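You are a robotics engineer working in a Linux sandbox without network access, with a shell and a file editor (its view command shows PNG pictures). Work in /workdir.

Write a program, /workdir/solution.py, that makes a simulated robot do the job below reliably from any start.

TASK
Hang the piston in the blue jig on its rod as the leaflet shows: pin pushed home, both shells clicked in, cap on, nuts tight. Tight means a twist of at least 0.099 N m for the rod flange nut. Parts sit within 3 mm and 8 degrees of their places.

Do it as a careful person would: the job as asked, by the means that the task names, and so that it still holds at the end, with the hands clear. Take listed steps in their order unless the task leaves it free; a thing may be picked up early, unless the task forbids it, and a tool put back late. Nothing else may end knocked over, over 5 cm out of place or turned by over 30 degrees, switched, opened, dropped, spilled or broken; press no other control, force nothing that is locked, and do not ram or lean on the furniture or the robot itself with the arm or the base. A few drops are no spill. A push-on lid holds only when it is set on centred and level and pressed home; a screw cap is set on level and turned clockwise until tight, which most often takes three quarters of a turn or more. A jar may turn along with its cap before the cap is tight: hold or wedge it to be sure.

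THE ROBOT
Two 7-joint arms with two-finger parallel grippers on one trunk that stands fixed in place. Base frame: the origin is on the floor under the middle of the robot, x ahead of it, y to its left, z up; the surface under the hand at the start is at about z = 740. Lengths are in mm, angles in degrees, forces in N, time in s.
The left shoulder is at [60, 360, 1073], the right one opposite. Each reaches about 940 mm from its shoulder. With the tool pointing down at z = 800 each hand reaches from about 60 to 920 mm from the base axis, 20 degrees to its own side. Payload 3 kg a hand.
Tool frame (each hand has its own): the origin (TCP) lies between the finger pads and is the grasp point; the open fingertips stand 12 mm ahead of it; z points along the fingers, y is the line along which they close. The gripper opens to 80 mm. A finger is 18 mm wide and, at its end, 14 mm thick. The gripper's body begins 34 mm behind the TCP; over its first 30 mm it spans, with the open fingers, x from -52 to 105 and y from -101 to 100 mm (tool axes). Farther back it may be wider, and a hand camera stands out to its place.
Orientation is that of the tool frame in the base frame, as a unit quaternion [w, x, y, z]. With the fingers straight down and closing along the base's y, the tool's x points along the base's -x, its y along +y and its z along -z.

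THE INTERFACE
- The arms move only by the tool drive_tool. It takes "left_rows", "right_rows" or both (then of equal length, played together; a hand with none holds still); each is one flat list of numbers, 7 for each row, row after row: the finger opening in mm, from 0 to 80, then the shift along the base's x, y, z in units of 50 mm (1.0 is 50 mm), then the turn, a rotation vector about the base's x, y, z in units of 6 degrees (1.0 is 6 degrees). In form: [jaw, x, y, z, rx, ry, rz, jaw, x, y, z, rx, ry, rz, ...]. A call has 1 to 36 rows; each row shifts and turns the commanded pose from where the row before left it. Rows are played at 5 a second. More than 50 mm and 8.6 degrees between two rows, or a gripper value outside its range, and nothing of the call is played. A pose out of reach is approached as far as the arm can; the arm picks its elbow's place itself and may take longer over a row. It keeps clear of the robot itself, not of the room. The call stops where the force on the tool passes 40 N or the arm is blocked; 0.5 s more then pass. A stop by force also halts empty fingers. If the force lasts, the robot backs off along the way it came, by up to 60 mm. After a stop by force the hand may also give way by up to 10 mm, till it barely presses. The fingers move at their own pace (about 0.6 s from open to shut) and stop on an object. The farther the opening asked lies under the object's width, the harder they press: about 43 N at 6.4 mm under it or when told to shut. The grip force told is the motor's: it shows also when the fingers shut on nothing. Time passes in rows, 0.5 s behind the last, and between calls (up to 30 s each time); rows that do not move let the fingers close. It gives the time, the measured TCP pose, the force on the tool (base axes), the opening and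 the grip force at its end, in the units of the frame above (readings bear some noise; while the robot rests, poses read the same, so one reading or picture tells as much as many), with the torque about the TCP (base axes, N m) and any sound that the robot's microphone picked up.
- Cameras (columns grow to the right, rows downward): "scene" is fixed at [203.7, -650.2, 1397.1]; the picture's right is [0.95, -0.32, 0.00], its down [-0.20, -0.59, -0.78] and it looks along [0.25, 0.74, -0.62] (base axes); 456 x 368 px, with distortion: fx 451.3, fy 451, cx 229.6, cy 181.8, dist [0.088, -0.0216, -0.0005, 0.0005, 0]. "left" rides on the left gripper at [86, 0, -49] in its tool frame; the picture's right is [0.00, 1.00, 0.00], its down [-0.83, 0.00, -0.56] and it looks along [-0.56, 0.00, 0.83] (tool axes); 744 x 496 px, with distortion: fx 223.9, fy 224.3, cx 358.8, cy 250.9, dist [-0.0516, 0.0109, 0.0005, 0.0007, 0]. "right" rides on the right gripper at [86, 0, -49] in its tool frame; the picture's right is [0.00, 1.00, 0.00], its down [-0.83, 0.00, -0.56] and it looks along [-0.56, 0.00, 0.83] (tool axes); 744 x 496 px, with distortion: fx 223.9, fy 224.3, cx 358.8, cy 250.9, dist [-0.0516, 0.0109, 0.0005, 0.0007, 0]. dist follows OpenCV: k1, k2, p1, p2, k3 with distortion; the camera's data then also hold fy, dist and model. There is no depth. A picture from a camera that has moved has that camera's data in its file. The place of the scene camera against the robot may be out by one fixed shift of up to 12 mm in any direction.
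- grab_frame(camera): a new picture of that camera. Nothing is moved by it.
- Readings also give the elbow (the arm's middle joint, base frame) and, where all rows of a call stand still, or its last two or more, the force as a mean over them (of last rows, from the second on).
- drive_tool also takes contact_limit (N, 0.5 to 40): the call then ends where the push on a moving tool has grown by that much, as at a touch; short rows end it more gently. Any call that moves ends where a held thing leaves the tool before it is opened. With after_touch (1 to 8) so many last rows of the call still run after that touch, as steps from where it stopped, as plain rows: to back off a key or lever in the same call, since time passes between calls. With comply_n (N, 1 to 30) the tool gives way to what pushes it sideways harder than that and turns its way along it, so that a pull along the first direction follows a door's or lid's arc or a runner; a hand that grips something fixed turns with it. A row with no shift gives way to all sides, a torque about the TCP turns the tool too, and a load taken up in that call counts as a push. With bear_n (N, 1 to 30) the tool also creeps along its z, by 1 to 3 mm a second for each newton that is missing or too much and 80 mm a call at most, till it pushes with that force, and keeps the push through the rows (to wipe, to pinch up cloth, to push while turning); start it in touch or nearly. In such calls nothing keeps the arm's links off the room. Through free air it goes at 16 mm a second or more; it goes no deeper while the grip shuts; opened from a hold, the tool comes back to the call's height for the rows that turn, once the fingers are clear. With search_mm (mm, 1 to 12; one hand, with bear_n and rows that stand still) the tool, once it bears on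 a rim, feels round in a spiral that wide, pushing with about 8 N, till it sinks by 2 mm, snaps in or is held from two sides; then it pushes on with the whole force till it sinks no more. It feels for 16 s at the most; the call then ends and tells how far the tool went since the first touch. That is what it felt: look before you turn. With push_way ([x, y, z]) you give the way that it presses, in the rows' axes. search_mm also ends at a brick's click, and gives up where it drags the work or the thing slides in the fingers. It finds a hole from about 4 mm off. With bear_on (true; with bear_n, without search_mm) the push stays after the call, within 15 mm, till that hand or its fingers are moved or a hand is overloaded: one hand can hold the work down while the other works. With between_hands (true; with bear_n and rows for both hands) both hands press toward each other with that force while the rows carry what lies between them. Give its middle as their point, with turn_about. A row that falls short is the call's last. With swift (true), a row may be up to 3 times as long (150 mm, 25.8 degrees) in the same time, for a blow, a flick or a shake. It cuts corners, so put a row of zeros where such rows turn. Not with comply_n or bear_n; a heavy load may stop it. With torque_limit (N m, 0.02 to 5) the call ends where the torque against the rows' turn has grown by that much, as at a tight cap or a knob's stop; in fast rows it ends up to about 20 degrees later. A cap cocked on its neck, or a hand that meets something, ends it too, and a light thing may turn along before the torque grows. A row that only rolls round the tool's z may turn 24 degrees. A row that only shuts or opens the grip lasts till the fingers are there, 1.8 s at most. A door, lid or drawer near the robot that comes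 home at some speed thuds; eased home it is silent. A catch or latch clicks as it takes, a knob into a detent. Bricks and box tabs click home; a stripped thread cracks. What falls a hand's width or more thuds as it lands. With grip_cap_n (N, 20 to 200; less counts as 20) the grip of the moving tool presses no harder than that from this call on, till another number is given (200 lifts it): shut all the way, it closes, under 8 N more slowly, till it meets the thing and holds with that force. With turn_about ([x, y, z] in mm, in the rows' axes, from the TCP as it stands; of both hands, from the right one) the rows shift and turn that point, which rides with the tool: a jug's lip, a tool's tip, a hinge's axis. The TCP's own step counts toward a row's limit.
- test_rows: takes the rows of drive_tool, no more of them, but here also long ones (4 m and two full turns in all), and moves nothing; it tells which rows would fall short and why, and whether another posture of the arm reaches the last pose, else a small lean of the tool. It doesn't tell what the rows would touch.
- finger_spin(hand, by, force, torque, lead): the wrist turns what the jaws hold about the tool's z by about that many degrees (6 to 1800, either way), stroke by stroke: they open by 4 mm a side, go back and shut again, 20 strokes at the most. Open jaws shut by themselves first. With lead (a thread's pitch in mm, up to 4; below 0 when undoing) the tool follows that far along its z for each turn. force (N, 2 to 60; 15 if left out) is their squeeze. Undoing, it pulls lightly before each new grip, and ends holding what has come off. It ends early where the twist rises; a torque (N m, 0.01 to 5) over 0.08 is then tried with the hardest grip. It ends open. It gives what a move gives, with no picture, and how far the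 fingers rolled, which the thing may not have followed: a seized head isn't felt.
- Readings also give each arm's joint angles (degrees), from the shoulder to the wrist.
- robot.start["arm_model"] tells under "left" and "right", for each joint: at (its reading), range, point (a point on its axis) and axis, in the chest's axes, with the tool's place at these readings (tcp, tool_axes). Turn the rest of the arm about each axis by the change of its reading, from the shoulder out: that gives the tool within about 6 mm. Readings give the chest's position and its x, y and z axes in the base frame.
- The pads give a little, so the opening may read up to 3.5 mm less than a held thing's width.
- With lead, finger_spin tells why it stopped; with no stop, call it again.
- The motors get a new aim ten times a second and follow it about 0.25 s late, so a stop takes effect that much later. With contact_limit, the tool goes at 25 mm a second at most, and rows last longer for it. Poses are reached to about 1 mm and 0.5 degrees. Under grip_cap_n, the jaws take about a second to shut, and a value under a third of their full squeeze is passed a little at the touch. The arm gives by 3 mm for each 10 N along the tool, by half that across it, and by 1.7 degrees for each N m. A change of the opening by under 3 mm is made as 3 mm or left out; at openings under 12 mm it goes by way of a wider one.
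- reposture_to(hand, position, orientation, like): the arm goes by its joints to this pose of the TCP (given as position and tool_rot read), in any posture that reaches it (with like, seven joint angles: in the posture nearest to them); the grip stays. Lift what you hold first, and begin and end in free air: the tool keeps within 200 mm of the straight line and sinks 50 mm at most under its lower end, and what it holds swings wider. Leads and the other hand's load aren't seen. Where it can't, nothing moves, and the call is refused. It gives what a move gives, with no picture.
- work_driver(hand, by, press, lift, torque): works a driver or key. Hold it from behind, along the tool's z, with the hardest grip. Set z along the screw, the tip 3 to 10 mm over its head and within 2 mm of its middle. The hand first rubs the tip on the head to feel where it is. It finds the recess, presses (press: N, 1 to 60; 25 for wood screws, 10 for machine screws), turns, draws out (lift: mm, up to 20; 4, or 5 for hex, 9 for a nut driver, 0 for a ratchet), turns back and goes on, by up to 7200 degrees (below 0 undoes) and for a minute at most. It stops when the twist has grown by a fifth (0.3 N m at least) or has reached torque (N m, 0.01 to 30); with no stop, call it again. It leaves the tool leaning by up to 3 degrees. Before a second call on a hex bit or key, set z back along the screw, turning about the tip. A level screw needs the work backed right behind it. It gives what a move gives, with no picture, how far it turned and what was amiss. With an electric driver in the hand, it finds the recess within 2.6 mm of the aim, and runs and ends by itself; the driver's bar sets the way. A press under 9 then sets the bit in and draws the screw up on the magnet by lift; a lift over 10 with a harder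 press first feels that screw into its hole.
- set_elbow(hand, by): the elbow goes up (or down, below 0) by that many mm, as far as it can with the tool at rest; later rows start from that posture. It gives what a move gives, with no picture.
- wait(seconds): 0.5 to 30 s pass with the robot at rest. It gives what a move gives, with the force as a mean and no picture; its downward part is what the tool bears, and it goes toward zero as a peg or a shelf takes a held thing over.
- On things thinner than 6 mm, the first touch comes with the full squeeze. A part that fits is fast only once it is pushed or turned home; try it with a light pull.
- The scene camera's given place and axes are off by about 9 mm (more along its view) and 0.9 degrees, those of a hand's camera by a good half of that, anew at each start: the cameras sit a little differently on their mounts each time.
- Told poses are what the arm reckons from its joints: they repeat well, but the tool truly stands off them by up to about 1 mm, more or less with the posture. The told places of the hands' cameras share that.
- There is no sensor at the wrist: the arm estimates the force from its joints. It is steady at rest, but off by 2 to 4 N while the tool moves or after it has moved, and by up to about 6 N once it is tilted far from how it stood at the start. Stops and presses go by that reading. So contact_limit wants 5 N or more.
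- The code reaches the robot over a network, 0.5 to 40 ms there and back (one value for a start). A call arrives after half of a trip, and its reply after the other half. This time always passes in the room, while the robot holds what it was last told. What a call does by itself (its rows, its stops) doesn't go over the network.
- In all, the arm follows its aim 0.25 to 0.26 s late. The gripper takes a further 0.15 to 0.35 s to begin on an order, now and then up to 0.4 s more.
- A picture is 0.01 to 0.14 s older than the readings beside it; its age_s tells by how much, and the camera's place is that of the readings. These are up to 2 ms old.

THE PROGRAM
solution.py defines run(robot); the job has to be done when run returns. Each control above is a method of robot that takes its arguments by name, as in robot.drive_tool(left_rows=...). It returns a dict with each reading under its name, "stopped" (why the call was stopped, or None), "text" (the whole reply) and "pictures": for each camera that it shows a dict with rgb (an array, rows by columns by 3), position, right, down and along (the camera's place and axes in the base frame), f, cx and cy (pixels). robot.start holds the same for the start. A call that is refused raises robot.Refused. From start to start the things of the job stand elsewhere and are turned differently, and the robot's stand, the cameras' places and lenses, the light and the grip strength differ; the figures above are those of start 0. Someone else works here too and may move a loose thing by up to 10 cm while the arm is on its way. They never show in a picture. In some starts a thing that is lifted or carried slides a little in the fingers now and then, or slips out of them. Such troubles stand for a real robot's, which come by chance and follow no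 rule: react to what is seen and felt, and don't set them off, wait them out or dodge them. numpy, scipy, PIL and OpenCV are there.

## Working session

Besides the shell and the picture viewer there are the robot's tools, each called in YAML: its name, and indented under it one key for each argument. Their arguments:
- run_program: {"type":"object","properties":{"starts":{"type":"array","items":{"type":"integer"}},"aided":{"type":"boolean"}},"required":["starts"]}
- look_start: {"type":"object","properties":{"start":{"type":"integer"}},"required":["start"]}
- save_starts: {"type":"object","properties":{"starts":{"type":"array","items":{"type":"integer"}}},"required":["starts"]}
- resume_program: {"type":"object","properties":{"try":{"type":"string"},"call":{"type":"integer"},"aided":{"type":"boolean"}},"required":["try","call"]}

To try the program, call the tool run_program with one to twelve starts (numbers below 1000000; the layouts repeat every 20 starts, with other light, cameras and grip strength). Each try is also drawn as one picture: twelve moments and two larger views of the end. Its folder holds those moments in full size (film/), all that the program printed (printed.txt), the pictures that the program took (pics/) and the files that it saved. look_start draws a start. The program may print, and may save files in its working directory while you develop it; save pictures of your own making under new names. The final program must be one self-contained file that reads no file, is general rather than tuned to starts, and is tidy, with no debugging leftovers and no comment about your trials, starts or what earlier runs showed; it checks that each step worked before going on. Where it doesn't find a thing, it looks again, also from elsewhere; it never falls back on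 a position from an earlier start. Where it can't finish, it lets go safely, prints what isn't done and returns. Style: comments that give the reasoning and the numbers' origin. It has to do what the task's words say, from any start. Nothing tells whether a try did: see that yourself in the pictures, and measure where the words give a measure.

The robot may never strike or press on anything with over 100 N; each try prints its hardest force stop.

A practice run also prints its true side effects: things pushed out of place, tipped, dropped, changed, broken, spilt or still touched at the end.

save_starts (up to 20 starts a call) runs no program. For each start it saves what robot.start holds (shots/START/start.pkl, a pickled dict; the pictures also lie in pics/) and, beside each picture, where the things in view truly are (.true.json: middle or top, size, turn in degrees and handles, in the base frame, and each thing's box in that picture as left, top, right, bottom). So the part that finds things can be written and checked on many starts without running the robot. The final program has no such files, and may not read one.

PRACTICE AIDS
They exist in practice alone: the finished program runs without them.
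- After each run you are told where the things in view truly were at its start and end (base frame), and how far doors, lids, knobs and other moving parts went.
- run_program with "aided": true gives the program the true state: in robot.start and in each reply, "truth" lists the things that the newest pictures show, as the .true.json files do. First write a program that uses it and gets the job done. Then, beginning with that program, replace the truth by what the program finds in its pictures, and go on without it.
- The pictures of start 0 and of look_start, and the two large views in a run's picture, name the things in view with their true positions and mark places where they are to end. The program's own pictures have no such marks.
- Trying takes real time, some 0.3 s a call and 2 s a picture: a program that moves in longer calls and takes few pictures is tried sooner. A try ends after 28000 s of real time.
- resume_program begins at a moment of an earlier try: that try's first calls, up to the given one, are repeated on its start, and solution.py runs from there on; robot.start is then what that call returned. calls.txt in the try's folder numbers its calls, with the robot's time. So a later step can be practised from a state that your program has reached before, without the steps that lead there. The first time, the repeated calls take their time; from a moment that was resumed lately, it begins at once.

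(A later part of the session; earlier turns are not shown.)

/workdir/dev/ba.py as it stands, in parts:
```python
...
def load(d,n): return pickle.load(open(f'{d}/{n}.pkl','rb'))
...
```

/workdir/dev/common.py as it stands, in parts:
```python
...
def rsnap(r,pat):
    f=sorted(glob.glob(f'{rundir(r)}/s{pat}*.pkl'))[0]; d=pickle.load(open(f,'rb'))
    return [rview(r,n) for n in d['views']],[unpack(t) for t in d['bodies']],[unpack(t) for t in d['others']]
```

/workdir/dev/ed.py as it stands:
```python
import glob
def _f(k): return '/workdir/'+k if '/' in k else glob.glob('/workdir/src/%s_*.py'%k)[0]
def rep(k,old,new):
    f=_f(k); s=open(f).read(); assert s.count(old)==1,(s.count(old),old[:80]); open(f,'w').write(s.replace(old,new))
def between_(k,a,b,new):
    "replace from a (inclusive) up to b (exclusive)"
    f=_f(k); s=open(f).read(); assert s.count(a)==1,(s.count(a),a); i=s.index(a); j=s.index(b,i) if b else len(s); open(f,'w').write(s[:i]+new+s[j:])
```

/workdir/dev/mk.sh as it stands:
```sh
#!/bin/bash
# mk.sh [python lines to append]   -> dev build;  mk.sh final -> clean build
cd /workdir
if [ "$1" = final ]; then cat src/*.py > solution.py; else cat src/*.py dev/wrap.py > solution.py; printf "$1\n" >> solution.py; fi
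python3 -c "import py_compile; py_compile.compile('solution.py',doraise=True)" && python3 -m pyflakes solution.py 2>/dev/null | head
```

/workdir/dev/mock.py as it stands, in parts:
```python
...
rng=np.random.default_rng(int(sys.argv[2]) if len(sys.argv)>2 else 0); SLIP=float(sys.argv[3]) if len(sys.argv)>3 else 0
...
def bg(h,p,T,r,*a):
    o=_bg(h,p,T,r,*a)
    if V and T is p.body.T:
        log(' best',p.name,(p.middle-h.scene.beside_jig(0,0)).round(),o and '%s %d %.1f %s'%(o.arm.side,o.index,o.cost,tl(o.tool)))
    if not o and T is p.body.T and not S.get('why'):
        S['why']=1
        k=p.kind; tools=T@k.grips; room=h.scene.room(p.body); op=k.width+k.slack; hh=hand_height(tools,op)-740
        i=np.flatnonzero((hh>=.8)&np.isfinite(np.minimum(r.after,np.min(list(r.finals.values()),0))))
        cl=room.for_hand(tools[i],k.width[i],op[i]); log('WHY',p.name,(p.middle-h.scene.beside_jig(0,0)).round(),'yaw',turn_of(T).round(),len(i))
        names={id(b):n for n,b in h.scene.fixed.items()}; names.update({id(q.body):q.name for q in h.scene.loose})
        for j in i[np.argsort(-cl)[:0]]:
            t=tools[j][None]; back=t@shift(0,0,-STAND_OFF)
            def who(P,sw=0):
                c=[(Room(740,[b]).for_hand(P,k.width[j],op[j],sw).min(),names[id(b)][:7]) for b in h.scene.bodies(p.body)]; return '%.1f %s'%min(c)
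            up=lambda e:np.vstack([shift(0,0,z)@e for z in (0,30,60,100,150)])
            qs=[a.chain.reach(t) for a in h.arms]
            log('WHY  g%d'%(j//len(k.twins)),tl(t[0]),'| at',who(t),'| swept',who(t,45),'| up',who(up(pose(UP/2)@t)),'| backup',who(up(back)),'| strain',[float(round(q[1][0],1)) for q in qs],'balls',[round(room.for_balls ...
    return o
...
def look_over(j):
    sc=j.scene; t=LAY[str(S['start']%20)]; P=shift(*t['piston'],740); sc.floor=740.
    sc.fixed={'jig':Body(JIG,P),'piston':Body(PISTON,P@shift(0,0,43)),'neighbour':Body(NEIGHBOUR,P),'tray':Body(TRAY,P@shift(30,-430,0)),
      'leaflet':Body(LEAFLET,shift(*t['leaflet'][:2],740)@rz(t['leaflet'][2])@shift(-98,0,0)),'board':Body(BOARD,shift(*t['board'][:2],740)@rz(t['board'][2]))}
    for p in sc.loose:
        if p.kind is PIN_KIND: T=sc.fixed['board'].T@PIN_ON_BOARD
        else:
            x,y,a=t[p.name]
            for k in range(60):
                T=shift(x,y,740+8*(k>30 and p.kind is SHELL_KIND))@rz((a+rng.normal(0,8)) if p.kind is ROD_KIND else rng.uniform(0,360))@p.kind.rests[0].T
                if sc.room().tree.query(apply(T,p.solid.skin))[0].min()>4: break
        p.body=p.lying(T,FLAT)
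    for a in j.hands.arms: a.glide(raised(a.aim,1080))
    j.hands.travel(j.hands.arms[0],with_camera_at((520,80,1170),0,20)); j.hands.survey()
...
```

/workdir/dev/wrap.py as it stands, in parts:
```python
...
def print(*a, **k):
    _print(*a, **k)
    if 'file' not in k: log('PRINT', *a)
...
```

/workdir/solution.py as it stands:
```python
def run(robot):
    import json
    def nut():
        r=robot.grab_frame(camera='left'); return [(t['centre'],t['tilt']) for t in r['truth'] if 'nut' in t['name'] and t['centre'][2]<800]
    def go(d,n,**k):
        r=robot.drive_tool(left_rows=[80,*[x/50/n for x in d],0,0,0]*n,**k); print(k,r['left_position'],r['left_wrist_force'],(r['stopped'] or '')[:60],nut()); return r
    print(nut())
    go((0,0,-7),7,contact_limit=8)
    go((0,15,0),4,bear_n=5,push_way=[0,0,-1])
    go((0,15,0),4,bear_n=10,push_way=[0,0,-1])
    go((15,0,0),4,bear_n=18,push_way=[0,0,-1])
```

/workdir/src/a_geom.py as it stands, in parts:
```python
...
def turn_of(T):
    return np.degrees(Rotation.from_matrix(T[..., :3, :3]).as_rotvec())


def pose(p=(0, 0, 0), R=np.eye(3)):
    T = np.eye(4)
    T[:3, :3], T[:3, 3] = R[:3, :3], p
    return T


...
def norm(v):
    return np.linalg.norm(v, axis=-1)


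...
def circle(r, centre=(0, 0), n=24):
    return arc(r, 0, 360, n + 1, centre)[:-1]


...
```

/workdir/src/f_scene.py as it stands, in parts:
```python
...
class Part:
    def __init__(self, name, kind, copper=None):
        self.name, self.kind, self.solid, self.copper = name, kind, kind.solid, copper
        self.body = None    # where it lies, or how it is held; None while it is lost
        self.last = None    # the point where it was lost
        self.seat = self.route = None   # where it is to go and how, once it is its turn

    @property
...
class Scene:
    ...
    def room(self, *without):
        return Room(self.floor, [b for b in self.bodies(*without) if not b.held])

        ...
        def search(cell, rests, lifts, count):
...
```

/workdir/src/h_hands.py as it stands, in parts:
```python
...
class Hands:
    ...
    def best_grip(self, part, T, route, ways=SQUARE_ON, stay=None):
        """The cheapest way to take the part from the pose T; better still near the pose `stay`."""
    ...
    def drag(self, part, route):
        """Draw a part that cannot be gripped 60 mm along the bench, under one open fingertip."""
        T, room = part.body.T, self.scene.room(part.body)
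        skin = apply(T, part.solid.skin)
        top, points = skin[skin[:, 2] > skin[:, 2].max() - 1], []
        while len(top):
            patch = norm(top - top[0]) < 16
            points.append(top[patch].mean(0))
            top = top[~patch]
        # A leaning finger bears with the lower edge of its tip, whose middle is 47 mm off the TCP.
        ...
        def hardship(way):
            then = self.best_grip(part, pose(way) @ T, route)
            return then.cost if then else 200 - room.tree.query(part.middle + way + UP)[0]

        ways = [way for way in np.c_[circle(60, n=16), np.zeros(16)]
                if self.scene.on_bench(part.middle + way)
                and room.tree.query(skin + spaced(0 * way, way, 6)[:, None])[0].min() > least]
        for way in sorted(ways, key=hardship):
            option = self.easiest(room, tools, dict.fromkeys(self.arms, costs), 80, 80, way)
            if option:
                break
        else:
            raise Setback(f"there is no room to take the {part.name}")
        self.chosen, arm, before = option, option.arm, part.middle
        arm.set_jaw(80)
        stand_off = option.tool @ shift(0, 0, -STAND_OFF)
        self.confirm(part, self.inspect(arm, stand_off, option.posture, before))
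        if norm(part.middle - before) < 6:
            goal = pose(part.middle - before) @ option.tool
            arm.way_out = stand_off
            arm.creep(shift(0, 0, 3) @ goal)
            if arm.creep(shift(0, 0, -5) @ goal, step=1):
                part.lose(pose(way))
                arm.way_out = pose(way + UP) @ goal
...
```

```bash
cd /workdir && python3 -c "
import json; L=json.load(open('dev/layouts.json')); print(L['17']); print(L['11'])"; python3 dev/lay.py | grep -A1 -E "^(17|11)"
```

```text
{'piston': [650.0, 50.0], 'leaflet': [912.0, 52.0, 0.0], 'board': [724.0, -133.0, 328.0], 'rod': [538.0, 194.0, -176.0], 'cap': [744.0, 191.0, 156.0], 'copper shell': [769.0, 3.0, -23.0], 'silver shell': [592.0, -75.0, -18.0], 'first nut': [470.0, 39.0, 0], 'second nut': [616.0, 125.0, 0]}
{'piston': [650.0, 0.0], 'leaflet': [970.0, 19.0, -1.0], 'board': [598.0, -192.0, 355.0], 'rod': [517.0, 167.0, -164.0], 'cap': [541.0, -53.0, -170.0], 'copper shell': [818.0, -7.0, -165.0], 'silver shell': [696.0, -149.0, -61.0], 'first nut': [470.0, -279.0, 0], 'second nut': [494.0, 54.0, 0]}
11 P[650, 0, 779]-180 rod(-133,167;-164) pin(-48,-152;-95) cap(-109,-53;-170) cu(168,-7;-165) ag(46,-149;-61) n(-180,-279;-104) n(-156,54;77) brd(-52,-192;175) lf(320,19;-91) 
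        [599.7, 323.2, 1092.8] [668.2, -204.5, 1033.4] [0.0, 0.0, 1.0, 0.0] [0.0, 0.0, 1.0, 0.0]
--
17 P[650, 50, 779]-180 rod(-112,144;-176) pin(95,-149;-122) cap(94,141;156) cu(119,-47;-23) ag(-58,-125;-18) n(-180,-11;28) n(-34,75;76) brd(74,-183;148) lf(262,2;-90) 
        [582.7, 363.5, 1099.4] [627.5, -146.3, 1088.7] [0.0, 0.0, 1.0, 0.0] [0.0, 0.0, 1.0, 0.0]
```

look_start:
  start: 17

```text
time: 0.0
left_position: [582.7, 363.5, 1099.4]
left_tool_rot: [0.0, 0.0, 1.0, 0.0]
left_wrist_force: [0.0, 0.0, 0.0]
left_ft_torque: [0.0, 0.0, 0.0]
left_width: 80.0
left_grasp_force: 0.1
left_joint angles: [-0.2, -5.5, -0.2, 120.7, 0.0, 64.8, -0.4]
left_elbow: [112.0, 360.2, 1394.9]
right_position: [627.5, -146.3, 1088.7]
right_tool_rot: [0.0, 0.0, 1.0, 0.0]
right_wrist_force: [0.0, 0.0, 0.0]
right_ft_torque: [0.0, 0.0, 0.0]
right_width: 80.0
right_grasp_force: 0.0
right_joint angles: [15.2, 9.4, 5.8, 103.8, -1.0, 66.8, 21.3]
right_elbow: [186.1, -317.1, 1371.0]
chest position: [-0.1, -0.2, 1072.8]
chest axes: [[1.0, 0.0, 0.0], [0.0, 1.0, 0.0], [0.0, 0.0, 1.0]]
pictures: runs/030_start17/pics/000_scene.png, runs/030_start17/pics/000_right.png, runs/030_start17/pics/000_left.png
```

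View /workdir/runs/030_start17/pics/000_scene.png

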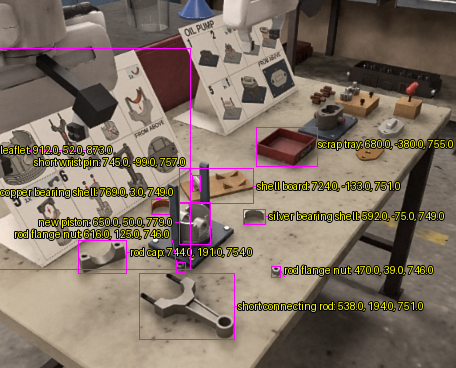

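```bash
cd /workdir && python3 - <<'E'
exec(open('/workdir/dev/ed.py').read())
rep('h','''cannot be gripped 60 mm along the bench, under one open fingertip."""''','''cannot be gripped along the bench, under one open fingertip."""''')
rep('h','''            then = self.best_grip(part, pose(way) @ T, route)
            return then.cost if then else 200 - room.tree.query(part.middle + way + UP)[0]

        ways = [way for way in np.c_[circle(60, n=16), np.zeros(16)]
''','''            then, end = self.best_grip(part, pose(way) @ T, route), part.middle + way
            if then:
                return then.cost + norm(way) / 30
            return 300 + 200 * sum(norm(end - p) < 40 for p in part.hemmed_in) - room.tree.query(
                end + UP)[0]

        ways = [way for length in (60, 110) for way in np.c_[circle(length, n=16), np.zeros(16)]
''')
rep('h','''        self.chosen, arm, before = option, option.arm, part.middle
''','''        self.chosen, arm, before = option, option.arm, part.middle
        part.hemmed_in.append(before)
''')
rep('f','''        self.last = None    # the point where it was lost
''','''        self.last = None    # the point where it was lost
        self.hemmed_in = []     # points where it could not be gripped
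''')
E
export OMP_NUM_THREADS=1; (python3 dev/mock.py "[17]" 3; python3 dev/mock.py "[17]" 4;python3 dev/mock.py "[17]" 5) > /tmp/m0.txt 2>&1 & (python3 dev/mock.py "[17,11]" 6;  python3 dev/mock.py "[17]" 7) > /tmp/m1.txt 2>&1; wait; cat /tmp/m0.txt /tmp/m1.txt | cut -c1-160 | head -50
```

```text
17 calls 445 30s rr pr pr DRAG DRAG cl cl cl sl sl sl cl cl fl sl* sl worst 1.3 | 
      WHY copper shell [119. -47.   9.] yaw [-23.  88.  23.] 28
      WHY dragged copper shell [ 0. 60.  0.] right [764, -27, 772] t18 y180 1.8
      WHY dragged copper shell [-42. 102.   0.] left [719, 101, 772] t18 y-120 2.4
17 calls 448 26s rr pr pr DRAG cr cr cr sr sr sl cl cl fl sl* sl worst 1.6 | 1x Setback: the left arm fell short
      HOPFAIL right [721, -46, 857] t25 y-75 [ 30.  48. -12.  81.  42.  57.  72.] -> [719, -20, 813] t20 y175 [  21.   79.   12.   27.   -2.   92. -150.]
      SHORT left [653, 300, 804] t90 y153 [-17.  94.  19.  25.  41. 131.  52.]
      SHORT left [653, 300, 804] t90 y-171 [-18.  94.  23.  26.  37. 130.  52.]
      WHY copper shell [119. -47.   9.] yaw [-101.   42.  101.] 28
      WHY dragged copper shell [-55. -23.   0.] right [725, -45, 770] t0 y140 1.8
17 calls 454 28s rr pr pr DRAG cr cr cr cl sr sr sl cl cl fl sl sl worst 1.5 | 
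      WHY copper shell [119. -47.   9.] yaw [-98.  44.  98.] 28
      WHY dragged copper shell [-55. -23.   0.] right [724, -44, 770] t0 y140 1.9
17 calls 560 42s rr pr pr DRAG DRAG DRAG DRAG cl* cl cl sr sr sl cl cl fl sl* sl worst 1.6 | 
      SHORT left [752, 6, 772] t18 y40 [22. 83.  3. 27. 13. 79. 60.]
      WHY copper shell [119. -47.   9.] yaw [ 9. 90. -9.] 28
      WHY dragged copper shell [ 0. 60.  0.] right [765, -36, 772] t18 y180 1.5
      WHY dragged copper shell [   0. -110.    0.] left [752, 116, 772] t18 y40 5.1
      WHY dragged copper shell [-42.  42.   0.] right [760, -102, 770] t0 y-0 1.9
      WHY dragged copper shell [  0. 110.   0.] right [732, -34, 770] t0 y180 3.9
11 calls 373 22s rr pr DRAG cr* cr sr sr cr cr fr sr worst 1.6 | 
      WHY copper shell [168.  -7.   9.] yaw [ 114.   25. -114.] 28
      WHY dragged copper shell [  0. -60.   0.] right [822, -71, 773] t35 y180 1.5
17 calls 452 32s rr pr pr DRAG DRAG cl cl cl cl sl sl cl cl fl sl* sl worst 1.3 | 
      WHY copper shell [119. -47.   9.] yaw [ 96.  47. -96.] 28
      WHY dragged copper shell [  0. 110.   0.] right [769, -33, 772] t18 y180 1.9
      WHY dragged copper shell [-55.  23.   0.] left [724, 145, 772] t18 y-120 1.5
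```

```bash
cd /workdir && dev/mk.sh "TRIES=6" && tail -3 solution.py
```

```text
    print('calls %d views %d time %.0f cpu %.0f' % (_S['call'], _S['n'], job.hands.arms[0].readings['time'], time.process_time() - t))
STEPS = 0
TRIES=6
```

run_program:
  starts: [29,30,31,32,33,37]
  aided: true

```text
start 29: the program ran to its end; ended at 1031 s after 504 calls; force stops 1, the hardest at 40 N; side effects: none; picture: runs/031_start29/film.png
truly, at the start (base frame, mm): short connecting rod middle [598.0, 123.0, 751.0], turned 166.0 degrees; short wrist pin middle [617.0, -122.0, 757.0], turned -93.0 degrees; rod cap middle [501.0, -24.0, 754.0], turned 2.0 degrees; copper bearing shell middle [697.0, -161.0, 749.0], turned 159.0 degrees; silver bearing shell middle [446.0, -138.0, 749.0], turned 51.0 degrees; rod flange nut middle [455.0, -1.0, 746.0], turned -5.0 degrees; rod flange nut middle [381.0, -27.0, 746.0], turned -49.0 degrees; shell board middle [615.0, -162.0, 751.0], turned 177.0 degrees; scrap tray middle [630.0, -430.0, 755.0], turned -90.0 degrees; new piston middle [600.0, 0.0, 779.0], turned -180.0 degrees; leaflet middle [901.0, 26.0, 873.0], turned -97.0 degrees
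truly, at the end (base frame, mm): short connecting rod middle [600.0, 0.0, 851.0], turned 0.0 degrees; short wrist pin middle [599.0, 0.0, 783.0], turned 88.0 degrees; rod cap middle [600.0, 0.0, 909.0], turned 180.0 degrees; copper bearing shell middle [600.0, 0.0, 884.0], turned 179.0 degrees; silver bearing shell middle [600.0, 0.0, 906.0], turned -180.0 degrees; rod flange nut middle [600.0, 30.0, 929.0], turned -37.0 degrees; rod flange nut middle [599.0, -30.0, 929.0], turned 85.0 degrees; pump cover middle [450.0, -695.0, 755.0], turned -90.0 degrees; hex key middle [450.0, -835.0, 788.0], turned -90.0 degrees; wear plate middle [450.0, -545.0, 743.0], turned -90.0 degrees; key block middle [450.0, -835.0, 760.0], turned -90.0 degrees; cover screw middle [562.0, -760.0, 766.0], turned -90.0 degrees; cover screw middle [562.0, -830.0, 766.0], turned -90.0 degrees; new gear middle [615.0, -767.0, 783.0], turned -90.0 degrees; gear block middle [590.0, -795.0, 755.0], turned -90.0 degrees; new gear middle [615.0, -823.0, 783.0], turned -90.0 degrees
Setback: the silver shell is no longer where it was seen
Done: pin home, both shells clicked in, cap on, both nuts tight.
calls 504 views 78 time 1031 cpu 187

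start 30: the program ran to its end; ended at 1015 s after 486 calls; force stops 0; side effects: none; picture: runs/031_start30/film.png
truly, at the start (base frame, mm): short connecting rod middle [726.0, 175.0, 751.0], turned -159.0 degrees; short wrist pin middle [656.0, -70.0, 757.0], turned -79.0 degrees; rod cap middle [521.0, 277.0, 754.0], turned 1.0 degrees; copper bearing shell middle [551.0, 8.0, 749.0], turned 130.0 degrees; silver bearing shell middle [779.0, -77.0, 749.0], turned 17.0 degrees; rod flange nut middle [566.0, 179.0, 746.0], turned 134.0 degrees; rod flange nut middle [673.0, -263.0, 746.0], turned -161.0 degrees; new piston middle [700.0, 50.0, 779.0], turned -180.0 degrees; shell board middle [663.0, -110.0, 751.0], turned -169.0 degrees; scrap tray middle [730.0, -380.0, 755.0], turned -90.0 degrees; wear plate middle [550.0, -495.0, 743.0], turned -90.0 degrees
truly, at the end (base frame, mm): short connecting rod middle [700.0, 50.0, 851.0], turned 1.0 degrees; short wrist pin middle [700.0, 50.0, 783.0], turned -88.0 degrees; rod cap middle [700.0, 50.0, 909.0], turned -179.0 degrees; copper bearing shell middle [700.0, 50.0, 884.0], turned -178.0 degrees; rod flange nut middle [700.0, 20.0, 929.0], turned -158.0 degrees; rod flange nut middle [700.0, 80.0, 929.0], turned 24.0 degrees; hex key middle [550.0, -785.0, 788.0], turned -90.0 degrees; pump cover middle [550.0, -645.0, 755.0], turned -90.0 degrees; key block middle [550.0, -785.0, 760.0], turned -90.0 degrees; wear plate middle [550.0, -495.0, 743.0], turned -90.0 degrees; cover screw middle [662.0, -710.0, 766.0], turned -90.0 degrees; cover screw middle [662.0, -780.0, 766.0], turned -90.0 degrees
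Done: pin home, both shells clicked in, cap on, both nuts tight.
calls 486 views 69 time 1014 cpu 139

start 31: the program ran to its end; ended at 888 s after 548 calls; force stops 1, the hardest at 40 N; side effects: none; picture: runs/031_start31/film.png
truly, at the start (base frame, mm): short connecting rod middle [517.0, 167.0, 751.0], turned -164.0 degrees; short wrist pin middle [602.0, -152.0, 757.0], turned -95.0 degrees; rod cap middle [541.0, -53.0, 754.0], turned -170.0 degrees; copper bearing shell middle [818.0, -7.0, 749.0], turned -165.0 degrees; silver bearing shell middle [696.0, -149.0, 749.0], turned -61.0 degrees; rod flange nut middle [470.0, -279.0, 746.0], turned -104.0 degrees; rod flange nut middle [494.0, 54.0, 746.0], turned 77.0 degrees; shell board middle [598.0, -192.0, 751.0], turned 175.0 degrees; new piston middle [650.0, 0.0, 779.0], turned -180.0 degrees; scrap tray middle [680.0, -430.0, 755.0], turned -90.0 degrees; wear plate middle [500.0, -545.0, 743.0], turned -90.0 degrees
truly, at the end (base frame, mm): short connecting rod middle [650.0, 0.0, 851.0], turned 1.0 degrees; short wrist pin middle [650.0, 0.0, 783.0], turned -89.0 degrees; rod cap middle [482.0, -52.0, 754.0], turned 17.0 degrees; copper bearing shell middle [650.0, 1.0, 884.0], turned -178.0 degrees; silver bearing shell middle [488.0, -49.0, 764.0], turned 178.0 degrees; rod flange nut middle [470.0, -279.0, 746.0], turned -104.0 degrees; rod flange nut middle [494.0, 54.0, 746.0], turned 77.0 degrees; pump cover middle [500.0, -695.0, 755.0], turned -90.0 degrees; hex key middle [500.0, -835.0, 788.0], turned -90.0 degrees; wear plate middle [500.0, -545.0, 743.0], turned -90.0 degrees; key block middle [500.0, -835.0, 760.0], turned -90.0 degrees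; cover screw middle [612.0, -760.0, 766.0], turned -90.0 degrees; new gear middle [665.0, -767.0, 783.0], turned -90.0 degrees; gear block middle [640.0, -795.0, 755.0], turned -90.0 degrees
Setback: the silver shell slipped out of the fingers
Setback: the silver shell slipped out of the fingers
Setback: the silver shell slipped out of the fingers
Setback: the silver shell lies rolled in its seat
Setback: the silver shell is no longer where it was seen
Setback: the silver shell is no longer where it was seen
Not done: click the silver shell into the cap; put the cap on; tighten the first nut; turn the piston square again; tighten the second nut; turn the piston square again
calls 548 views 95 time 888 cpu 237

start 32: the program ran to its end; ended at 1225 s after 612 calls; force stops 1, the hardest at 40 N; side effects: none; picture: runs/031_start32/film.png
truly, at the start (base frame, mm): short connecting rod middle [465.0, 39.0, 751.0], turned -172.0 degrees; short wrist pin middle [532.0, -267.0, 757.0], turned -91.0 degrees; rod cap middle [534.0, 141.0, 754.0], turned -3.0 degrees; copper bearing shell middle [488.0, -373.0, 754.0], turned -148.0 degrees; silver bearing shell middle [613.0, -177.0, 749.0], turned 99.0 degrees; rod flange nut middle [739.0, -375.0, 746.0], turned 9.0 degrees; rod flange nut middle [422.0, -90.0, 746.0], turned -164.0 degrees; shell board middle [531.0, -307.0, 751.0], turned 179.0 degrees; new piston middle [600.0, -100.0, 779.0], turned -180.0 degrees; scrap tray middle [630.0, -530.0, 755.0], turned -90.0 degrees
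truly, at the end (base frame, mm): short connecting rod middle [600.0, -100.0, 851.0], turned 1.0 degrees; short wrist pin middle [598.0, -100.0, 783.0], turned 92.0 degrees; rod cap middle [600.0, -100.0, 909.0], turned -179.0 degrees; copper bearing shell middle [600.0, -100.0, 884.0], turned 0.0 degrees; silver bearing shell middle [600.0, -100.0, 906.0], turned 1.0 degrees; rod flange nut middle [599.0, -70.0, 929.0], turned -35.0 degrees; rod flange nut middle [600.0, -130.0, 929.0], turned 82.0 degrees; wear plate middle [450.0, -645.0, 743.0], turned -90.0 degrees; pump cover middle [450.0, -795.0, 755.0], turned -90.0 degrees; hex key middle [450.0, -935.0, 788.0], turned -90.0 degrees; key block middle [450.0, -935.0, 760.0], turned -90.0 degrees; cover screw middle [562.0, -860.0, 766.0], turned -90.0 degrees; scrap tray middle [630.0, -530.0, 755.0], turned -90.0 degrees; new gear middle [615.0, -867.0, 783.0], turned -90.0 degrees; cover screw middle [562.0, -930.0, 766.0], turned -90.0 degrees; gear block middle [590.0, -895.0, 755.0], turned -90.0 degrees
Setback: the rod slipped out of the fingers
Setback: the silver shell slipped out of the fingers
Setback: the cap slipped out of the fingers
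Setback: the second nut is no longer where it was seen
Done: pin home, both shells clicked in, cap on, both nuts tight.
calls 612 views 109 time 1226 cpu 260

start 33: the program ran to its end; ended at 962 s after 450 calls; force stops 0; side effects: none; picture: runs/031_start33/film.png
truly, at the start (base frame, mm): short connecting rod middle [501.0, 130.0, 751.0], turned 180.0 degrees; short wrist pin middle [567.0, -119.0, 757.0], turned -83.0 degrees; rod cap middle [666.0, 239.0, 754.0], turned 19.0 degrees; copper bearing shell middle [667.0, -201.0, 749.0], turned -72.0 degrees; silver bearing shell middle [665.0, -270.0, 749.0], turned 148.0 degrees; rod flange nut middle [691.0, -89.0, 746.0], turned -165.0 degrees; rod flange nut middle [446.0, -26.0, 746.0], turned -39.0 degrees; shell board middle [572.0, -159.0, 751.0], turned -173.0 degrees; scrap tray middle [630.0, -430.0, 755.0], turned -90.0 degrees; new piston middle [600.0, 0.0, 779.0], turned -180.0 degrees; leaflet middle [871.0, -28.0, 873.0], turned -79.0 degrees
truly, at the end (base frame, mm): short connecting rod middle [600.0, 0.0, 851.0], turned 0.0 degrees; short wrist pin middle [600.0, 0.0, 783.0], turned -89.0 degrees; rod cap middle [600.0, 0.0, 909.0], turned -180.0 degrees; copper bearing shell middle [600.0, 0.0, 884.0], turned 0.0 degrees; rod flange nut middle [600.0, -30.0, 929.0], turned 84.0 degrees; rod flange nut middle [599.0, 30.0, 929.0], turned -36.0 degrees; pump cover middle [450.0, -695.0, 755.0], turned -90.0 degrees; hex key middle [450.0, -835.0, 788.0], turned -90.0 degrees; wear plate middle [450.0, -545.0, 743.0], turned -90.0 degrees; key block middle [450.0, -835.0, 760.0], turned -90.0 degrees; cover screw middle [562.0, -760.0, 766.0], turned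 -90.0 degrees; cover screw middle [562.0, -830.0, 766.0], turned -90.0 degrees; gear block middle [590.0, -795.0, 755.0], turned -90.0 degrees
Setback: the left arm fell short
Done: pin home, both shells clicked in, cap on, both nuts tight.
calls 450 views 71 time 962 cpu 147

start 37: the program ran to its end; ended at 1497 s after 1006 calls; force stops 0; side effects: none; picture: runs/031_start37/film.png
truly, at the start (base frame, mm): short connecting rod middle [538.0, 194.0, 751.0], turned -176.0 degrees; short wrist pin middle [745.0, -99.0, 757.0], turned -122.0 degrees; rod cap middle [744.0, 191.0, 754.0], turned 156.0 degrees; copper bearing shell middle [769.0, 3.0, 749.0], turned -23.0 degrees; silver bearing shell middle [592.0, -75.0, 749.0], turned -18.0 degrees; rod flange nut middle [470.0, 39.0, 746.0], turned 28.0 degrees; rod flange nut middle [616.0, 125.0, 746.0], turned 76.0 degrees; shell board middle [724.0, -133.0, 751.0], turned 148.0 degrees; new piston middle [650.0, 50.0, 779.0], turned -180.0 degrees; scrap tray middle [680.0, -380.0, 755.0], turned -90.0 degrees; leaflet middle [912.0, 52.0, 873.0], turned -90.0 degrees
truly, at the end (base frame, mm): short connecting rod middle [651.0, 50.0, 851.0], turned 0.0 degrees; short wrist pin middle [651.0, 50.0, 783.0], turned -90.0 degrees; rod cap middle [744.0, 191.0, 754.0], turned 156.0 degrees; copper bearing shell middle [794.0, 16.0, 751.0], turned 7.0 degrees; silver bearing shell middle [592.0, -75.0, 749.0], turned -18.0 degrees; rod flange nut middle [470.0, 39.0, 746.0], turned 28.0 degrees; rod flange nut middle [616.0, 125.0, 746.0], turned 76.0 degrees; hex key middle [500.0, -785.0, 788.0], turned -90.0 degrees; pump cover middle [500.0, -645.0, 755.0], turned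 -90.0 degrees; key block middle [500.0, -785.0, 760.0], turned -90.0 degrees; wear plate middle [500.0, -495.0, 743.0], turned -90.0 degrees; cover screw middle [612.0, -710.0, 766.0], turned -90.0 degrees; cover screw middle [612.0, -780.0, 766.0], turned -90.0 degrees; gear block middle [640.0, -745.0, 755.0], turned -90.0 degrees; new gear middle [665.0, -717.0, 783.0], turned -90.0 degrees; new gear middle [665.0, -773.0, 783.0], turned -90.0 degrees
Setback: the fingers missed the copper shell
Setback: there is no clear way for the right arm
Setback: the fingers missed the copper shell
Setback: the fingers missed the copper shell
Setback: the copper shell would not lie as it should
Setback: the copper shell would not lie as it should
Not done: click the copper shell into the rod; click the silver shell into the cap; put the cap on; tighten the first nut; turn the piston square again; tighten the second nut; turn the piston square again
calls 1006 views 160 time 1497 cpu 278
```

```bash
cd /workdir && W=170 python3 dev/l.py 031_start31 "=== fit_silver" | cut -c1-170 | head -120
```

```text
=== fit_silver
 APPROACH cap to_go [ 0. 10. 20. 20.5]
  #308 r drive [645,-0.9,946.2] w 35.7 F [-1.9,-4,2.9] stopped in row 1 (right hand): the force on the tool passed its limit at 40 N
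  locate cap half (25,25): [541.3,-54,754] up [0,0,-1] sc0.72 err [-0.3,1,0] tilt 0 yaw -170.0
 PICK cap right grip 33 open 36 cost 9.2 [546.7,-85.9,759.7] tilt 36 yaw -80
  #320 r drive<8> [545.7,-85.5,760.4] w 36.3
  #321 r drive [545.8,-85.6,760.5] w 22.0
 PUT DOWN cap
  drop cost 0.1 at [479.8,-50,768] tool tilt 36 yaw 110 up [0,0,-1]
  slid? 0.66 [0.1,0,0.7] 1.0
  refit cap held sc0.65 moved [0.4,0,0.4] [0,0.3,0] at [479.3,-51.2,799.5] err [0.7,1.2,-0.5] tilt 0 yaw 20.0
  #330 r drive<8> [468.8,-19.7,765.4] w 22.0
  #331 r drive<8> [468.7,-19,760.7] w 22.0 T8
 APPROACH silver shell to_go [24.7 14.2 27.7]
  locate silver shell half (25,25): [695.2,-149.9,749] up [-1,0,0] sc0.61 err [0.8,0.9,0] tilt 90 yaw -61.0
 PICK silver shell right grip 24 open 22 cost 34.2 [713.2,-145.5,759] tilt 0 yaw 71
  #343 r drive<8> [713,-146.4,760] w 22.0
  #344 r drive [712.9,-146.4,759.9] w 3.4
 PUT DOWN silver shell
  drop cost 25.4 at [748.9,-226,749] tool tilt 0 yaw 130 up [-1,0,0]
  slid? 0.63 [-1.2,-0.3,1.2] -0.0
  refit silver shell held sc0.63 moved [-0.5,-0.4,0.4] [0,-0.3,0] at [759.6,-231.1,793.4] err [2.4,1.1,0.6] tilt 90 yaw -21.0
  #349 r drive<8> [766.1,-213.5,765.1] w 3.4
  #350 r drive<8> [766.2,-213.7,759.7] w 3.4
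 APPROACH silver shell to_go [24.7 14.2 27.7]
  locate silver shell half (25,25): [763.4,-231.6,753] up [0.96,0.07,-0.27] sc0.63 LEAN err [-1.4,1.6,-4] tilt 90 yaw 0.0
 PICK silver shell right grip 14 open 58 cost 34.1 [751.4,-228.4,762] tilt 41 yaw 160
  #363 r drive<8> [751.5,-228.3,762.6] w 58.0
  #364 r drive [751.5,-228.2,762.6] w 43.7
 PUT DOWN silver shell
  drop cost 25.0 at [750.9,-222.6,749] tool tilt 25 yaw 140 up [-1,0,0]
  slid? 0.66 [0,0,0.8] -14.0
  refit silver shell held sc0.43 moved [-0.6,-0.1,0.8] [0,-1.5,0] at [759.5,-231.3,793] err [-1.5,2.3,-2] tilt 74 yaw -26.0
  #369 r drive<8> [751.8,-224.2,766.8] w 43.7
  #370 r drive<8> [752.4,-223.5,763.4] w 43.5 T8
 APPROACH silver shell to_go [24.7 14.2 27.7]
  locate silver shell half (25,25): [758.8,-231.3,749] up [-1,0,0] sc0.52 err [0.2,0.3,0] tilt 90 yaw -23.0
 PICK silver shell right grip 6 open 58 cost 23.4 [750.7,-224.5,762] tilt 48 yaw 140
  #383 r drive<8> [750.1,-225.4,762.3] w 57.6
  #384 r drive [750.1,-225.4,762.2] w 43.3
 PUT DOWN silver shell
  drop cost 14.3 at [758.2,-227.2,764] tool tilt 26 yaw 120 up [0,0.19,0.98]
  slid? 0.59 [-0.2,-0.1,0] 2.0
  refit silver shell held sc0.53 moved [0,0,0] [0,-0.6,0] at [759.3,-231.1,797.4] err [0.7,1.1,-0.4] tilt 16 yaw -59.0
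  #392 r drive<8> [764.5,-237.7,771.3] w 43.3
  #393 r drive<8> [765,-238.5,767.3] w 43.3 T8
 APPROACH silver shell to_go [24.7 14.2 27.7]
  locate silver shell half (25,25): [760.9,-235.1,751] up [0,0.19,0.98] sc0.60 err [0.1,0.1,0] tilt 11 yaw -59.0
 PICK silver shell right grip 3 open 31 cost 13.1 [741,-246.8,764.1] tilt 0 yaw 31
  #404 r drive<8> [740.7,-247,764.8] w 31.4
  #405 r drive [740.7,-247,764.8] w 16.7
  #406 r drive [740.5,-247,810.1] w 0.0 F [-1.2,-2.2,-1.7] stopped in row 2 (right hand): the held thing left the tool; the commanded pose is now the measured one SETBACK
PRINT Setback: the silver shell slipped out of the fingers
RECOVER
=== fit_silver
 LOOK_AROUND
 locate silver shell half (150,150): [747.2,-248.6,751.1] up [0,0.21,0.98] sc0.52 err [-0.2,0.6,-0.1] tilt 11 yaw -99.0
 APPROACH silver shell to_go [24.7 14.2 27.7]
  locate silver shell half (25,25): [747.5,-248.5,751] up [0,0.2,0.98] sc0.54 err [-0.5,0.5,0] tilt 11 yaw -99.0
 PICK silver shell right grip 1 open 31 cost 12.8 [730.1,-245.9,772.4] tilt 11 yaw -9
  #423 r drive<8> [730.1,-246.3,771.7] w 31.2
  #424 r drive [730.3,-246.3,771.8] w 16.7
  #425 r drive [730.4,-245.9,816.8] w 0.0 F [0.4,-0.1,0.2] stopped in row 2 (right hand): the held thing left the tool; the commanded pose is now the measured one SETBACK
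PRINT Setback: the silver shell slipped out of the fingers
RECOVER
=== fit_silver
 LOOK_AROUND
 locate silver shell half (150,150): [727.8,-244.7,751.1] up [0,0.2,0.98] sc0.52 err [0.2,0.7,-0.1] tilt 11 yaw -99.0
 APPROACH silver shell to_go [24.7 14.2 27.7]
  locate silver shell half (25,25): [727.7,-244.5,751] up [0,0.2,0.98] sc0.54 err [0.3,0.5,0] tilt 11 yaw -99.0
 PICK silver shell right grip 0 open 31 cost 12.8 [751.9,-248.1,763.9] tilt 11 yaw -9
  #440 r drive<8> [752.4,-248.3,763.9] w 31.4
  #441 r drive [752.4,-248.3,763.9] w 16.7
 CHOSE to fit the silver shell: right #0 cost 4.2 [472.4,-29.9,781.2] tilt 0 yaw 110
 #443 r drive [751.7,-248.2,898.5] w 0.0 F [-0.6,-0.8,-2.1] stopped in row 4 (right hand): the held thing left the tool; the commanded pose is now the measured one SETBAC
PRINT Setback: the silver shell slipped out of the fingers
RECOVER
=== fit_silver
 LOOK_AROUND
 locate silver shell half (150,150): [819.9,-312.9,751] up [0,0.19,0.98] sc0.47 err [0.1,-0.1,0] tilt 11 yaw -34.0
 APPROACH silver shell to_go [24.7 14.2 27.7]
  locate silver shell half (25,25): [819.6,-312.7,751] up [0,0.2,0.98] sc0.57 err [0.4,-0.3,0] tilt 11 yaw -34.0
 PICK silver shell right grip 0 open 36 cost 19.7 [829.4,-298.1,772.3] tilt 11 yaw 71
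  #462 r drive<8> [828.7,-298.5,772.4] w 35.9
  #463 r drive [828.7,-298.5,772.5] w 16.5
 CHOSE to fit the silver shell: right #0 cost 4.5 [487.1,-70.1,781.2] tilt 0 yaw -70
 slid? 0.19 [-3.4,0.1,1.1] 2.0
 refit silver shell held sc0.16 moved [-0.5,0.1,0.1] [0,0.1,0] at [480.4,-50,790.7] err [6.6,1,-0.7] tilt 4 yaw 179.0
 refit cap sc0.73 moved [1.2,-0.4,0] [0,0,-0.1] at [480.9,-50.4,754] err [-0.9,0.4,0] tilt 0 yaw 20.0
 #474 r drive<8> [488.7,-69.8,799.7] w 16.0
 #475 r drive<6> [487.8,-69.3,787.5] w 16.0
 #476 r drive<8> [488.5,-69.7,781.2] w 15.8
 CHOSE to press the silver shell: right #0 cost 2.0 [480.9,-50.4,769] tilt 0 yaw -160
 refit cap sc0.58 moved [1.2,-2.7,0] [0,0,-2.8] at [482.1,-53.1,753.9] err [-0.1,1.1,0.1] tilt 0 yaw 17.0
 #495 r drive<6> [482.3,-52.9,789.3] w 19.0 T20
PRINT Setback: the silver shell lies rolled in its seat
RECOVER
=== fit_silver
 APPROACH silver shell to_go [24.7 14.2 27.7]
  locate silver shell half (25,25): NONE err [4,-1,5.9] tilt 15 yaw 178.0
  locate silver shell half (130,130): [573.1,-118.8,759] up [0,0.19,0.98] sc0.39 err [-85.1,69.8,5] tilt 15 yaw 178.0
  locate silver shell half (25,25): NONE err [-85.1,69.8,5] tilt 15 yaw 178.0
  locate silver shell half (130,130): NONE err [-85.1,69.8,5] tilt 15 yaw 178.0
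PRINT Setback: the silver shell is no longer where it was seen
RECOVER
=== fit_silver
 LOOK_AROUND
 locate silver shell half (150,150): [603.3,-58.5,759] up [-1,0,0] sc0.35 err [-115.3,9.5,5] tilt 15 yaw 178.0
 APPROACH silver shell to_go [24.7 14.2 27.7]
  LOOK_AROUND
  locate silver shell half (25,25): NONE err [-115.3,9.5,5] tilt 15 yaw 178.0
  locate silver shell half (130,130): NONE err [-115.3,9.5,5] tilt 15 yaw 178.0
PRINT Setback: the silver shell is no longer where it was seen
=== stand_back
 RECOVER
PRINT Not done: click the silver shell into the cap; put the cap on; tighten the first nut; turn the piston square again; tighten the second nut; turn the piston square a
PRINT calls 548 views 95 time 888 cpu 237
```

```bash
cd /workdir && cat > dev/t_slip.py <<'E'
import re,glob,sys,collections
C=collections.Counter(); Sl=collections.Counter()
for f in sorted(glob.glob('/workdir/runs/%s*/log.txt'%sys.argv[1])):
    cur=None; out=[]; w=0
    for l in open(f):
        m=re.search(r'PICK (.*) (left|right) grip (\d+)',l)
        if m: n=m[1].split()[-1]; g=int(m[3]); cur=(n,'final' if (n=='shell' and g<6) else 'o' if n=='shell' else ''); C[cur]+=1; k=0; out.append(n[0]+'F'*(cur[1]=='final'))
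        m=re.match(r' *#\d+ t\d+ . (\w+).*?\[[^]]*, ([0-9.]+)\] w ([0-9.]+)',l)
        if m and cur:
            k+=1
            if 'SETBACK the' in l and 'slipped' in l: Sl[cur]+=1; out[-1]+='!%d(w%s)'%(k-3,w)
            w=m[3]
    print(f.split('/')[-2],*out)
for k in C: print(k,Sl[k],'/',C[k])
E
python3 dev/t_slip.py "0[23][168]_" | cut -c1-200; grep -h "passed its limit" runs/031_*/log.txt | cut -c1-130
```

```text
021_start1
021_start2
021_start3
021_start4
021_start5
021_start7
026_start20 r p s s sF sF c s sF c c c n n
026_start21 r p s sF s sF sF c sF c c n
026_start22 r!4(w22.6) r!1(w22.8) r p p s sF s!3(w3.4) s s s s sF c!3(w22.0) c c n
026_start23 r p s sF s sF c c n n n n n
026_start24 r p s s sF s sF c c c n n
026_start25 r r r p p s sF
028_start21 r p s sF s sF c c n n
028_start22 r r p s sF s s sF sF c sF c c n n
028_start25 r r p p s sF s sF c c n n n n
028_start26 r p s sF sF c c!2(w22.1) c c n n n n
028_start27 r!1(w22.6) r!2(w22.6) r p p!1(w16.7) p s sF c s s sF c!3(w22.0) c!4(w27.9) c c n n
028_start28 r p s sF c s sF c c n n
031_start29 r r p s sF c s sF c c n n
031_start30 r p s sF s s sF c c n n
031_start31 r p sF c s s s sF!1(w16.7) sF!1(w16.7) sF!2(w16.7) sF
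031_start32 r!3(w22.8) r p s s sF s sF!1(w16.8) sF c c!1(w22.0) c n n
031_start33 r p s s sF s sF c c n n
031_start37 r p p sF sF sF
('rod', '') 5 / 28
('pin', '') 1 / 24
('shell', 'o') 1 / 44
('shell', 'final') 4 / 45
('cap', '') 5 / 45
('nut', '') 0 / 35
  #205 t300 r drive [594.3, -1.0, 946.0] w 35.9 F [1.9, -0.7, 2.3] J [7, 21, 31, 120, -100, 36, -60]  stopped in row 1 (right hand
  #308 t487 r drive [645.0, -0.9, 946.2] w 35.7 F [-1.9, -4.0, 2.9] J [4, 28, 31, 112, -101, 35, -67]  stopped in row 1 (right han
   #288 t458 r drive [591.9, -93.3, 944.6] w 48.3 F [0.7, -1.1, 1.7] J [-8, 14, 35, 129, -114, 26, -53]  stopped in row 1 (right h
```

```bash
cd /workdir && cat > dev/t_hs.py <<'E'
import re,glob,sys,collections,numpy as np
D=collections.defaultdict(list)
for f in sorted(glob.glob('/workdir/runs/%s*/log.txt'%sys.argv[1])):
    L=open(f).read().splitlines(); ctx=''
    for i,l in enumerate(L):
        if 'PUT DOWN' in l: ctx='put'
        if 'CHOSE to fit' in l: ctx='fit'
        m=re.search(r'refit (.*) held score ([-0-9.]+) .*TRUE-est (\[[^]]*\])',l)
        if m and ctx=='fit':
            s=float(re.search(r'slid\? ([-0-9.]+)',L[i-1])[1]); D[m[1].split()[-1]].append((float(m[2]),s,np.linalg.norm(eval(m[3]))))
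for k,v in D.items(): print(k,len(v),' '.join('%.2f/%.2f(%.1f)'%x for x in sorted(v)[:9]))
E
python3 dev/t_hs.py "0[23][168]_"
```

```text
Traceback (most recent call last):
  File "/workdir/dev/t_hs.py", line 10, in <module>
    s=float(re.search(r'slid\? ([-0-9.]+)',L[i-1])[1]); D[m[1].split()[-1]].append((float(m[2]),s,np.linalg.norm(eval(m[3]))))
            ~~~~~~~~~~~~~~~~~~~~~~~~~~~~~~~~~~~~~~^^^
TypeError: 'NoneType' object is not subscriptable
```

```bash
cd /workdir && sed -i "s/s=float(re.search(r'slid\\\\? (\[-0-9.\]+)',L\[i-1\])\[1\])/s=float((re.search(r'slid\\\\? ([-0-9.]+)',L[i-1]) or [0,0])[1])/" dev/t_hs.py && python3 dev/t_hs.py "0[23][168]_"; W=150 python3 dev/l.py 031_start37 "=== fit_copper" | cut -c1-150 | head -75
```

```text
rod 19 0.47/0.62(2.8) 0.48/0.65(3.5) 0.54/0.65(3.0) 0.55/0.65(2.7) 0.59/0.00(1.4) 0.60/0.60(1.8) 0.60/0.65(1.3) 0.60/0.65(2.9) 0.60/0.67(2.6)
pin 19 0.31/0.39(0.8) 0.36/0.40(1.5) 0.39/0.40(1.5) 0.43/0.54(2.9) 0.44/0.47(2.0) 0.45/0.46(1.9) 0.46/0.46(0.8) 0.49/0.00(0.4) 0.49/0.00(0.9)
shell 34 0.16/0.19(6.7) 0.45/0.52(1.6) 0.46/0.66(2.5) 0.49/0.50(1.3) 0.52/0.52(1.5) 0.56/0.00(1.0) 0.57/0.58(0.5) 0.58/0.69(1.1) 0.59/0.59(0.5)
cap 16 0.42/0.00(5.5) 0.44/0.67(0.2) 0.46/0.00(2.9) 0.51/0.50(0.8) 0.56/0.57(1.0) 0.59/0.00(1.6) 0.62/0.00(1.9) 0.62/0.64(1.5) 0.63/0.00(0.9)
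nut 27 0.36/0.40(0.6) 0.38/0.00(3.2) 0.40/0.00(1.0) 0.40/0.00(1.9) 0.40/0.46(1.7) 0.43/0.42(1.2) 0.43/0.46(0.6) 0.43/0.49(1.0) 0.43/0.49(1.1)
=== fit_copper
 APPROACH copper shell to_go [24.6 14.1 27.6]
  LOOK_AROUND
  locate copper shell half (25,25): [769.1,3.2,749] up [-1,0,0] sc0.71 err [-0.1,-0.2,0] tilt 90 yaw -23.0
 DRAG copper shell
  locate copper shell half (25,25): [769.1,4.1,749] up [-1,0,0] sc0.82 err [-0.1,-1.1,0] tilt 90 yaw -23.0
  #160 r drive<8> [725.6,-45.2,774] w 79.8
  #161 r drive<8> [726.4,-44.6,769.6] w 79.6
 APPROACH copper shell to_go [24.6 14.1 27.6]
  LOOK_AROUND
  locate copper shell half (25,25): [768.9,3.1,749] up [-1,0,0] sc0.71 err [0.1,-0.1,0] tilt 90 yaw -23.0
 DRAG copper shell
  locate copper shell half (25,25): [769.1,3.9,749] up [-1,0,0] sc0.82 err [-0.1,-0.9,0] tilt 90 yaw -23.0
  #185 r drive<8> [725.1,-45.2,773.9] w 79.8
  #186 r drive<8> [726.1,-45,769.3] w 79.6
 APPROACH copper shell to_go [24.6 14.1 27.6]
  LOOK_AROUND
  locate copper shell half (25,25): [769.3,3.2,749] up [-1,0,0] sc0.70 err [-0.3,-0.2,0] tilt 90 yaw -23.0
 DRAG copper shell
  locate copper shell half (25,25): [769.2,4.1,749] up [-1,0,0] sc0.81 err [-0.2,-1.1,0] tilt 90 yaw -23.0
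  #212 r drive<8> [726.3,-44.9,773.6] w 79.8
  #213 r drive<8> [726.6,-45.1,769.4] w 79.6
 APPROACH copper shell to_go [24.6 14.1 27.6]
  LOOK_AROUND
  locate copper shell half (25,25): [769.2,3.2,749] up [-1,0,0] sc0.70 err [-0.2,-0.2,0] tilt 90 yaw -23.0
 DRAG copper shell
  locate copper shell half (25,25): [769.1,3.7,749] up [-1,0,0] sc0.81 err [-0.1,-0.7,0] tilt 90 yaw -23.0
  #237 r drive<8> [725.2,-46,773.6] w 79.8
  #238 r drive<8> [726.6,-45.6,769.2] w 79.6
 APPROACH copper shell to_go [24.6 14.1 27.6]
  LOOK_AROUND
  locate copper shell half (25,25): [769.1,3.1,749] up [-1,0,0] sc0.70 err [-0.1,-0.1,0] tilt 90 yaw -23.0
 DRAG copper shell
  locate copper shell half (25,25): [769.2,3.6,749] up [-1,0,0] sc0.81 err [-0.2,-0.6,0] tilt 90 yaw -23.0
  #262 r drive<8> [726.2,-46,773.2] w 79.8
  #263 r drive<8> [726.3,-45.9,769.2] w 79.6
 APPROACH copper shell to_go [24.6 14.1 27.6]
  LOOK_AROUND
  locate copper shell half (25,25): [769.2,3.2,749] up [-1,0,0] sc0.70 err [-0.2,-0.2,0] tilt 90 yaw -23.0
 DRAG copper shell
  locate copper shell half (25,25): [769.2,3.3,749] up [-1,0,0] sc0.81 err [-0.2,-0.3,0] tilt 90 yaw -23.0
  #287 r drive<8> [726.1,-45.8,773.2] w 79.8
  #288 r drive<8> [726.7,-45.6,769.8] w 79.8 T8
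  #289 r drive{'bear_n': 5} [670.1,-69.2,760.9] w 79.8
 LOOK_AROUND
 locate copper shell half (150,150): [749,-22.5,751.1] up [0,0.21,0.98] sc0.71 err [0,0.5,-0.1] tilt 11 yaw -88.0
 APPROACH copper shell to_go [24.6 14.1 27.6]
  locate copper shell half (25,25): [749.6,-22.7,751.1] up [0,0.21,0.98] sc0.71 err [-0.6,0.7,-0.1] tilt 11 yaw -88.0
 PICK copper shell right grip 1 open 59 cost 18.3 [733,-37.6,772.6] tilt 12 yaw 3
  #318 r drive<8> [732.8,-37.6,772.5] w 58.8
  #319 r drive [732.8,-37.6,772.5] w 0.0
PRINT Setback: the fingers missed the copper shell
RECOVER
=== fit_copper
 APPROACH copper shell to_go [24.6 14.1 27.6]
  HOP FAILED to [750.7,-34.8,886.6] tilt 12 yaw 43
  HOP FAILED to [750.7,-34.8,886.6] tilt 12 yaw 43
PRINT Setback: there is no clear way for the right arm
RECOVER
=== fit_copper
 APPROACH copper shell to_go [24.6 14.1 27.6]
  locate copper shell half (25,25): [754.5,-8,751] up [0,0.19,0.98] sc0.77 err [-0.5,0,0] tilt 11 yaw -73.0
  locate copper shell half (25,25): [753.6,-7.5,751] up [0,0.2,0.98] sc0.67 err [0.4,-0.5,0] tilt 11 yaw -73.0
 PICK copper shell right grip 3 open 59 cost 19.6 [773.3,-16,772.1] tilt 23 yaw -163
  #348 r drive<8> [774.2,-16.2,771.7] w 59.0
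  #349 r drive [774,-16.3,771.7] w 0.0
PRINT Setback: the fingers missed the copper shell
RECOVER
=== fit_copper
 APPROACH copper shell to_go [24.6 14.1 27.6]
  locate copper shell half (25,25): [781.5,5.3,762.6] up [0.25,0.95,0.18] sc0.42 LEAN err [9.5,9.7,-11.6] tilt 11 yaw -65.0
 DRAG copper shell
  locate copper shell half (25,25): [790.9,16,751.1] up [0,0.2,0.98] sc0.72 err [0.1,-1,-0.1] tilt 11 yaw -65.0
 APPROACH copper shell to_go [24.6 14.1 27.6]
  LOOK_AROUND
```

```bash
cd /workdir && python3 - <<'E'
exec(open('/workdir/dev/ed.py').read())
rep('dev/mock.py','np.argsort(-cl)[:0]','np.argsort(-cl)[:int(os.environ.get("WHY",0))]')
rep('dev/mock.py','if p.kind is ROD_KIND else rng.uniform(0,360))','if p.kind is ROD_KIND else float(os.environ["YAW"]) if "YAW" in os.environ and p.kind is SHELL_KIND else rng.uniform(0,360))')
E
python3 - <<'E'
exec(open('/workdir/dev/common.py').read())
vs,bs,os_=rsnap('031_start37','0*_loc_copper_shell')
print(bs[0].T.round(2), turn_of(bs[0].T@inv(SHELL_KIND.rests[0].T)))
for b in os_: print(b.name,b.T[:3,3].round(),turn_of(b.T).round())
E
```

```text
[[  0.    -0.66  -0.75 760.05]
 [ -0.    -0.75   0.66  10.93]
 [ -1.     0.    -0.   749.  ]
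 [  0.     0.     0.     1.  ]] [ -0.     0.   139.01]
jig [651.  50. 740.] [0. 0. 0.]
piston [651.  50. 783.] [0. 0. 0.]
leaflet [812.  51. 740.] [0. 0. 0.]
neighbour [645.  47. 740.] [0. 0. 0.]
tray [ 681. -378.  740.] [0. 0. 0.]
board [ 724. -133.  740.] [  0.   0. -32.]
rod [470. 197. 751.] [ 2. 90. -2.]
cap [744. 190. 768.] [-176.   37.   -0.]
pin [746. -99. 757.] [  0.   0. -32.]
```

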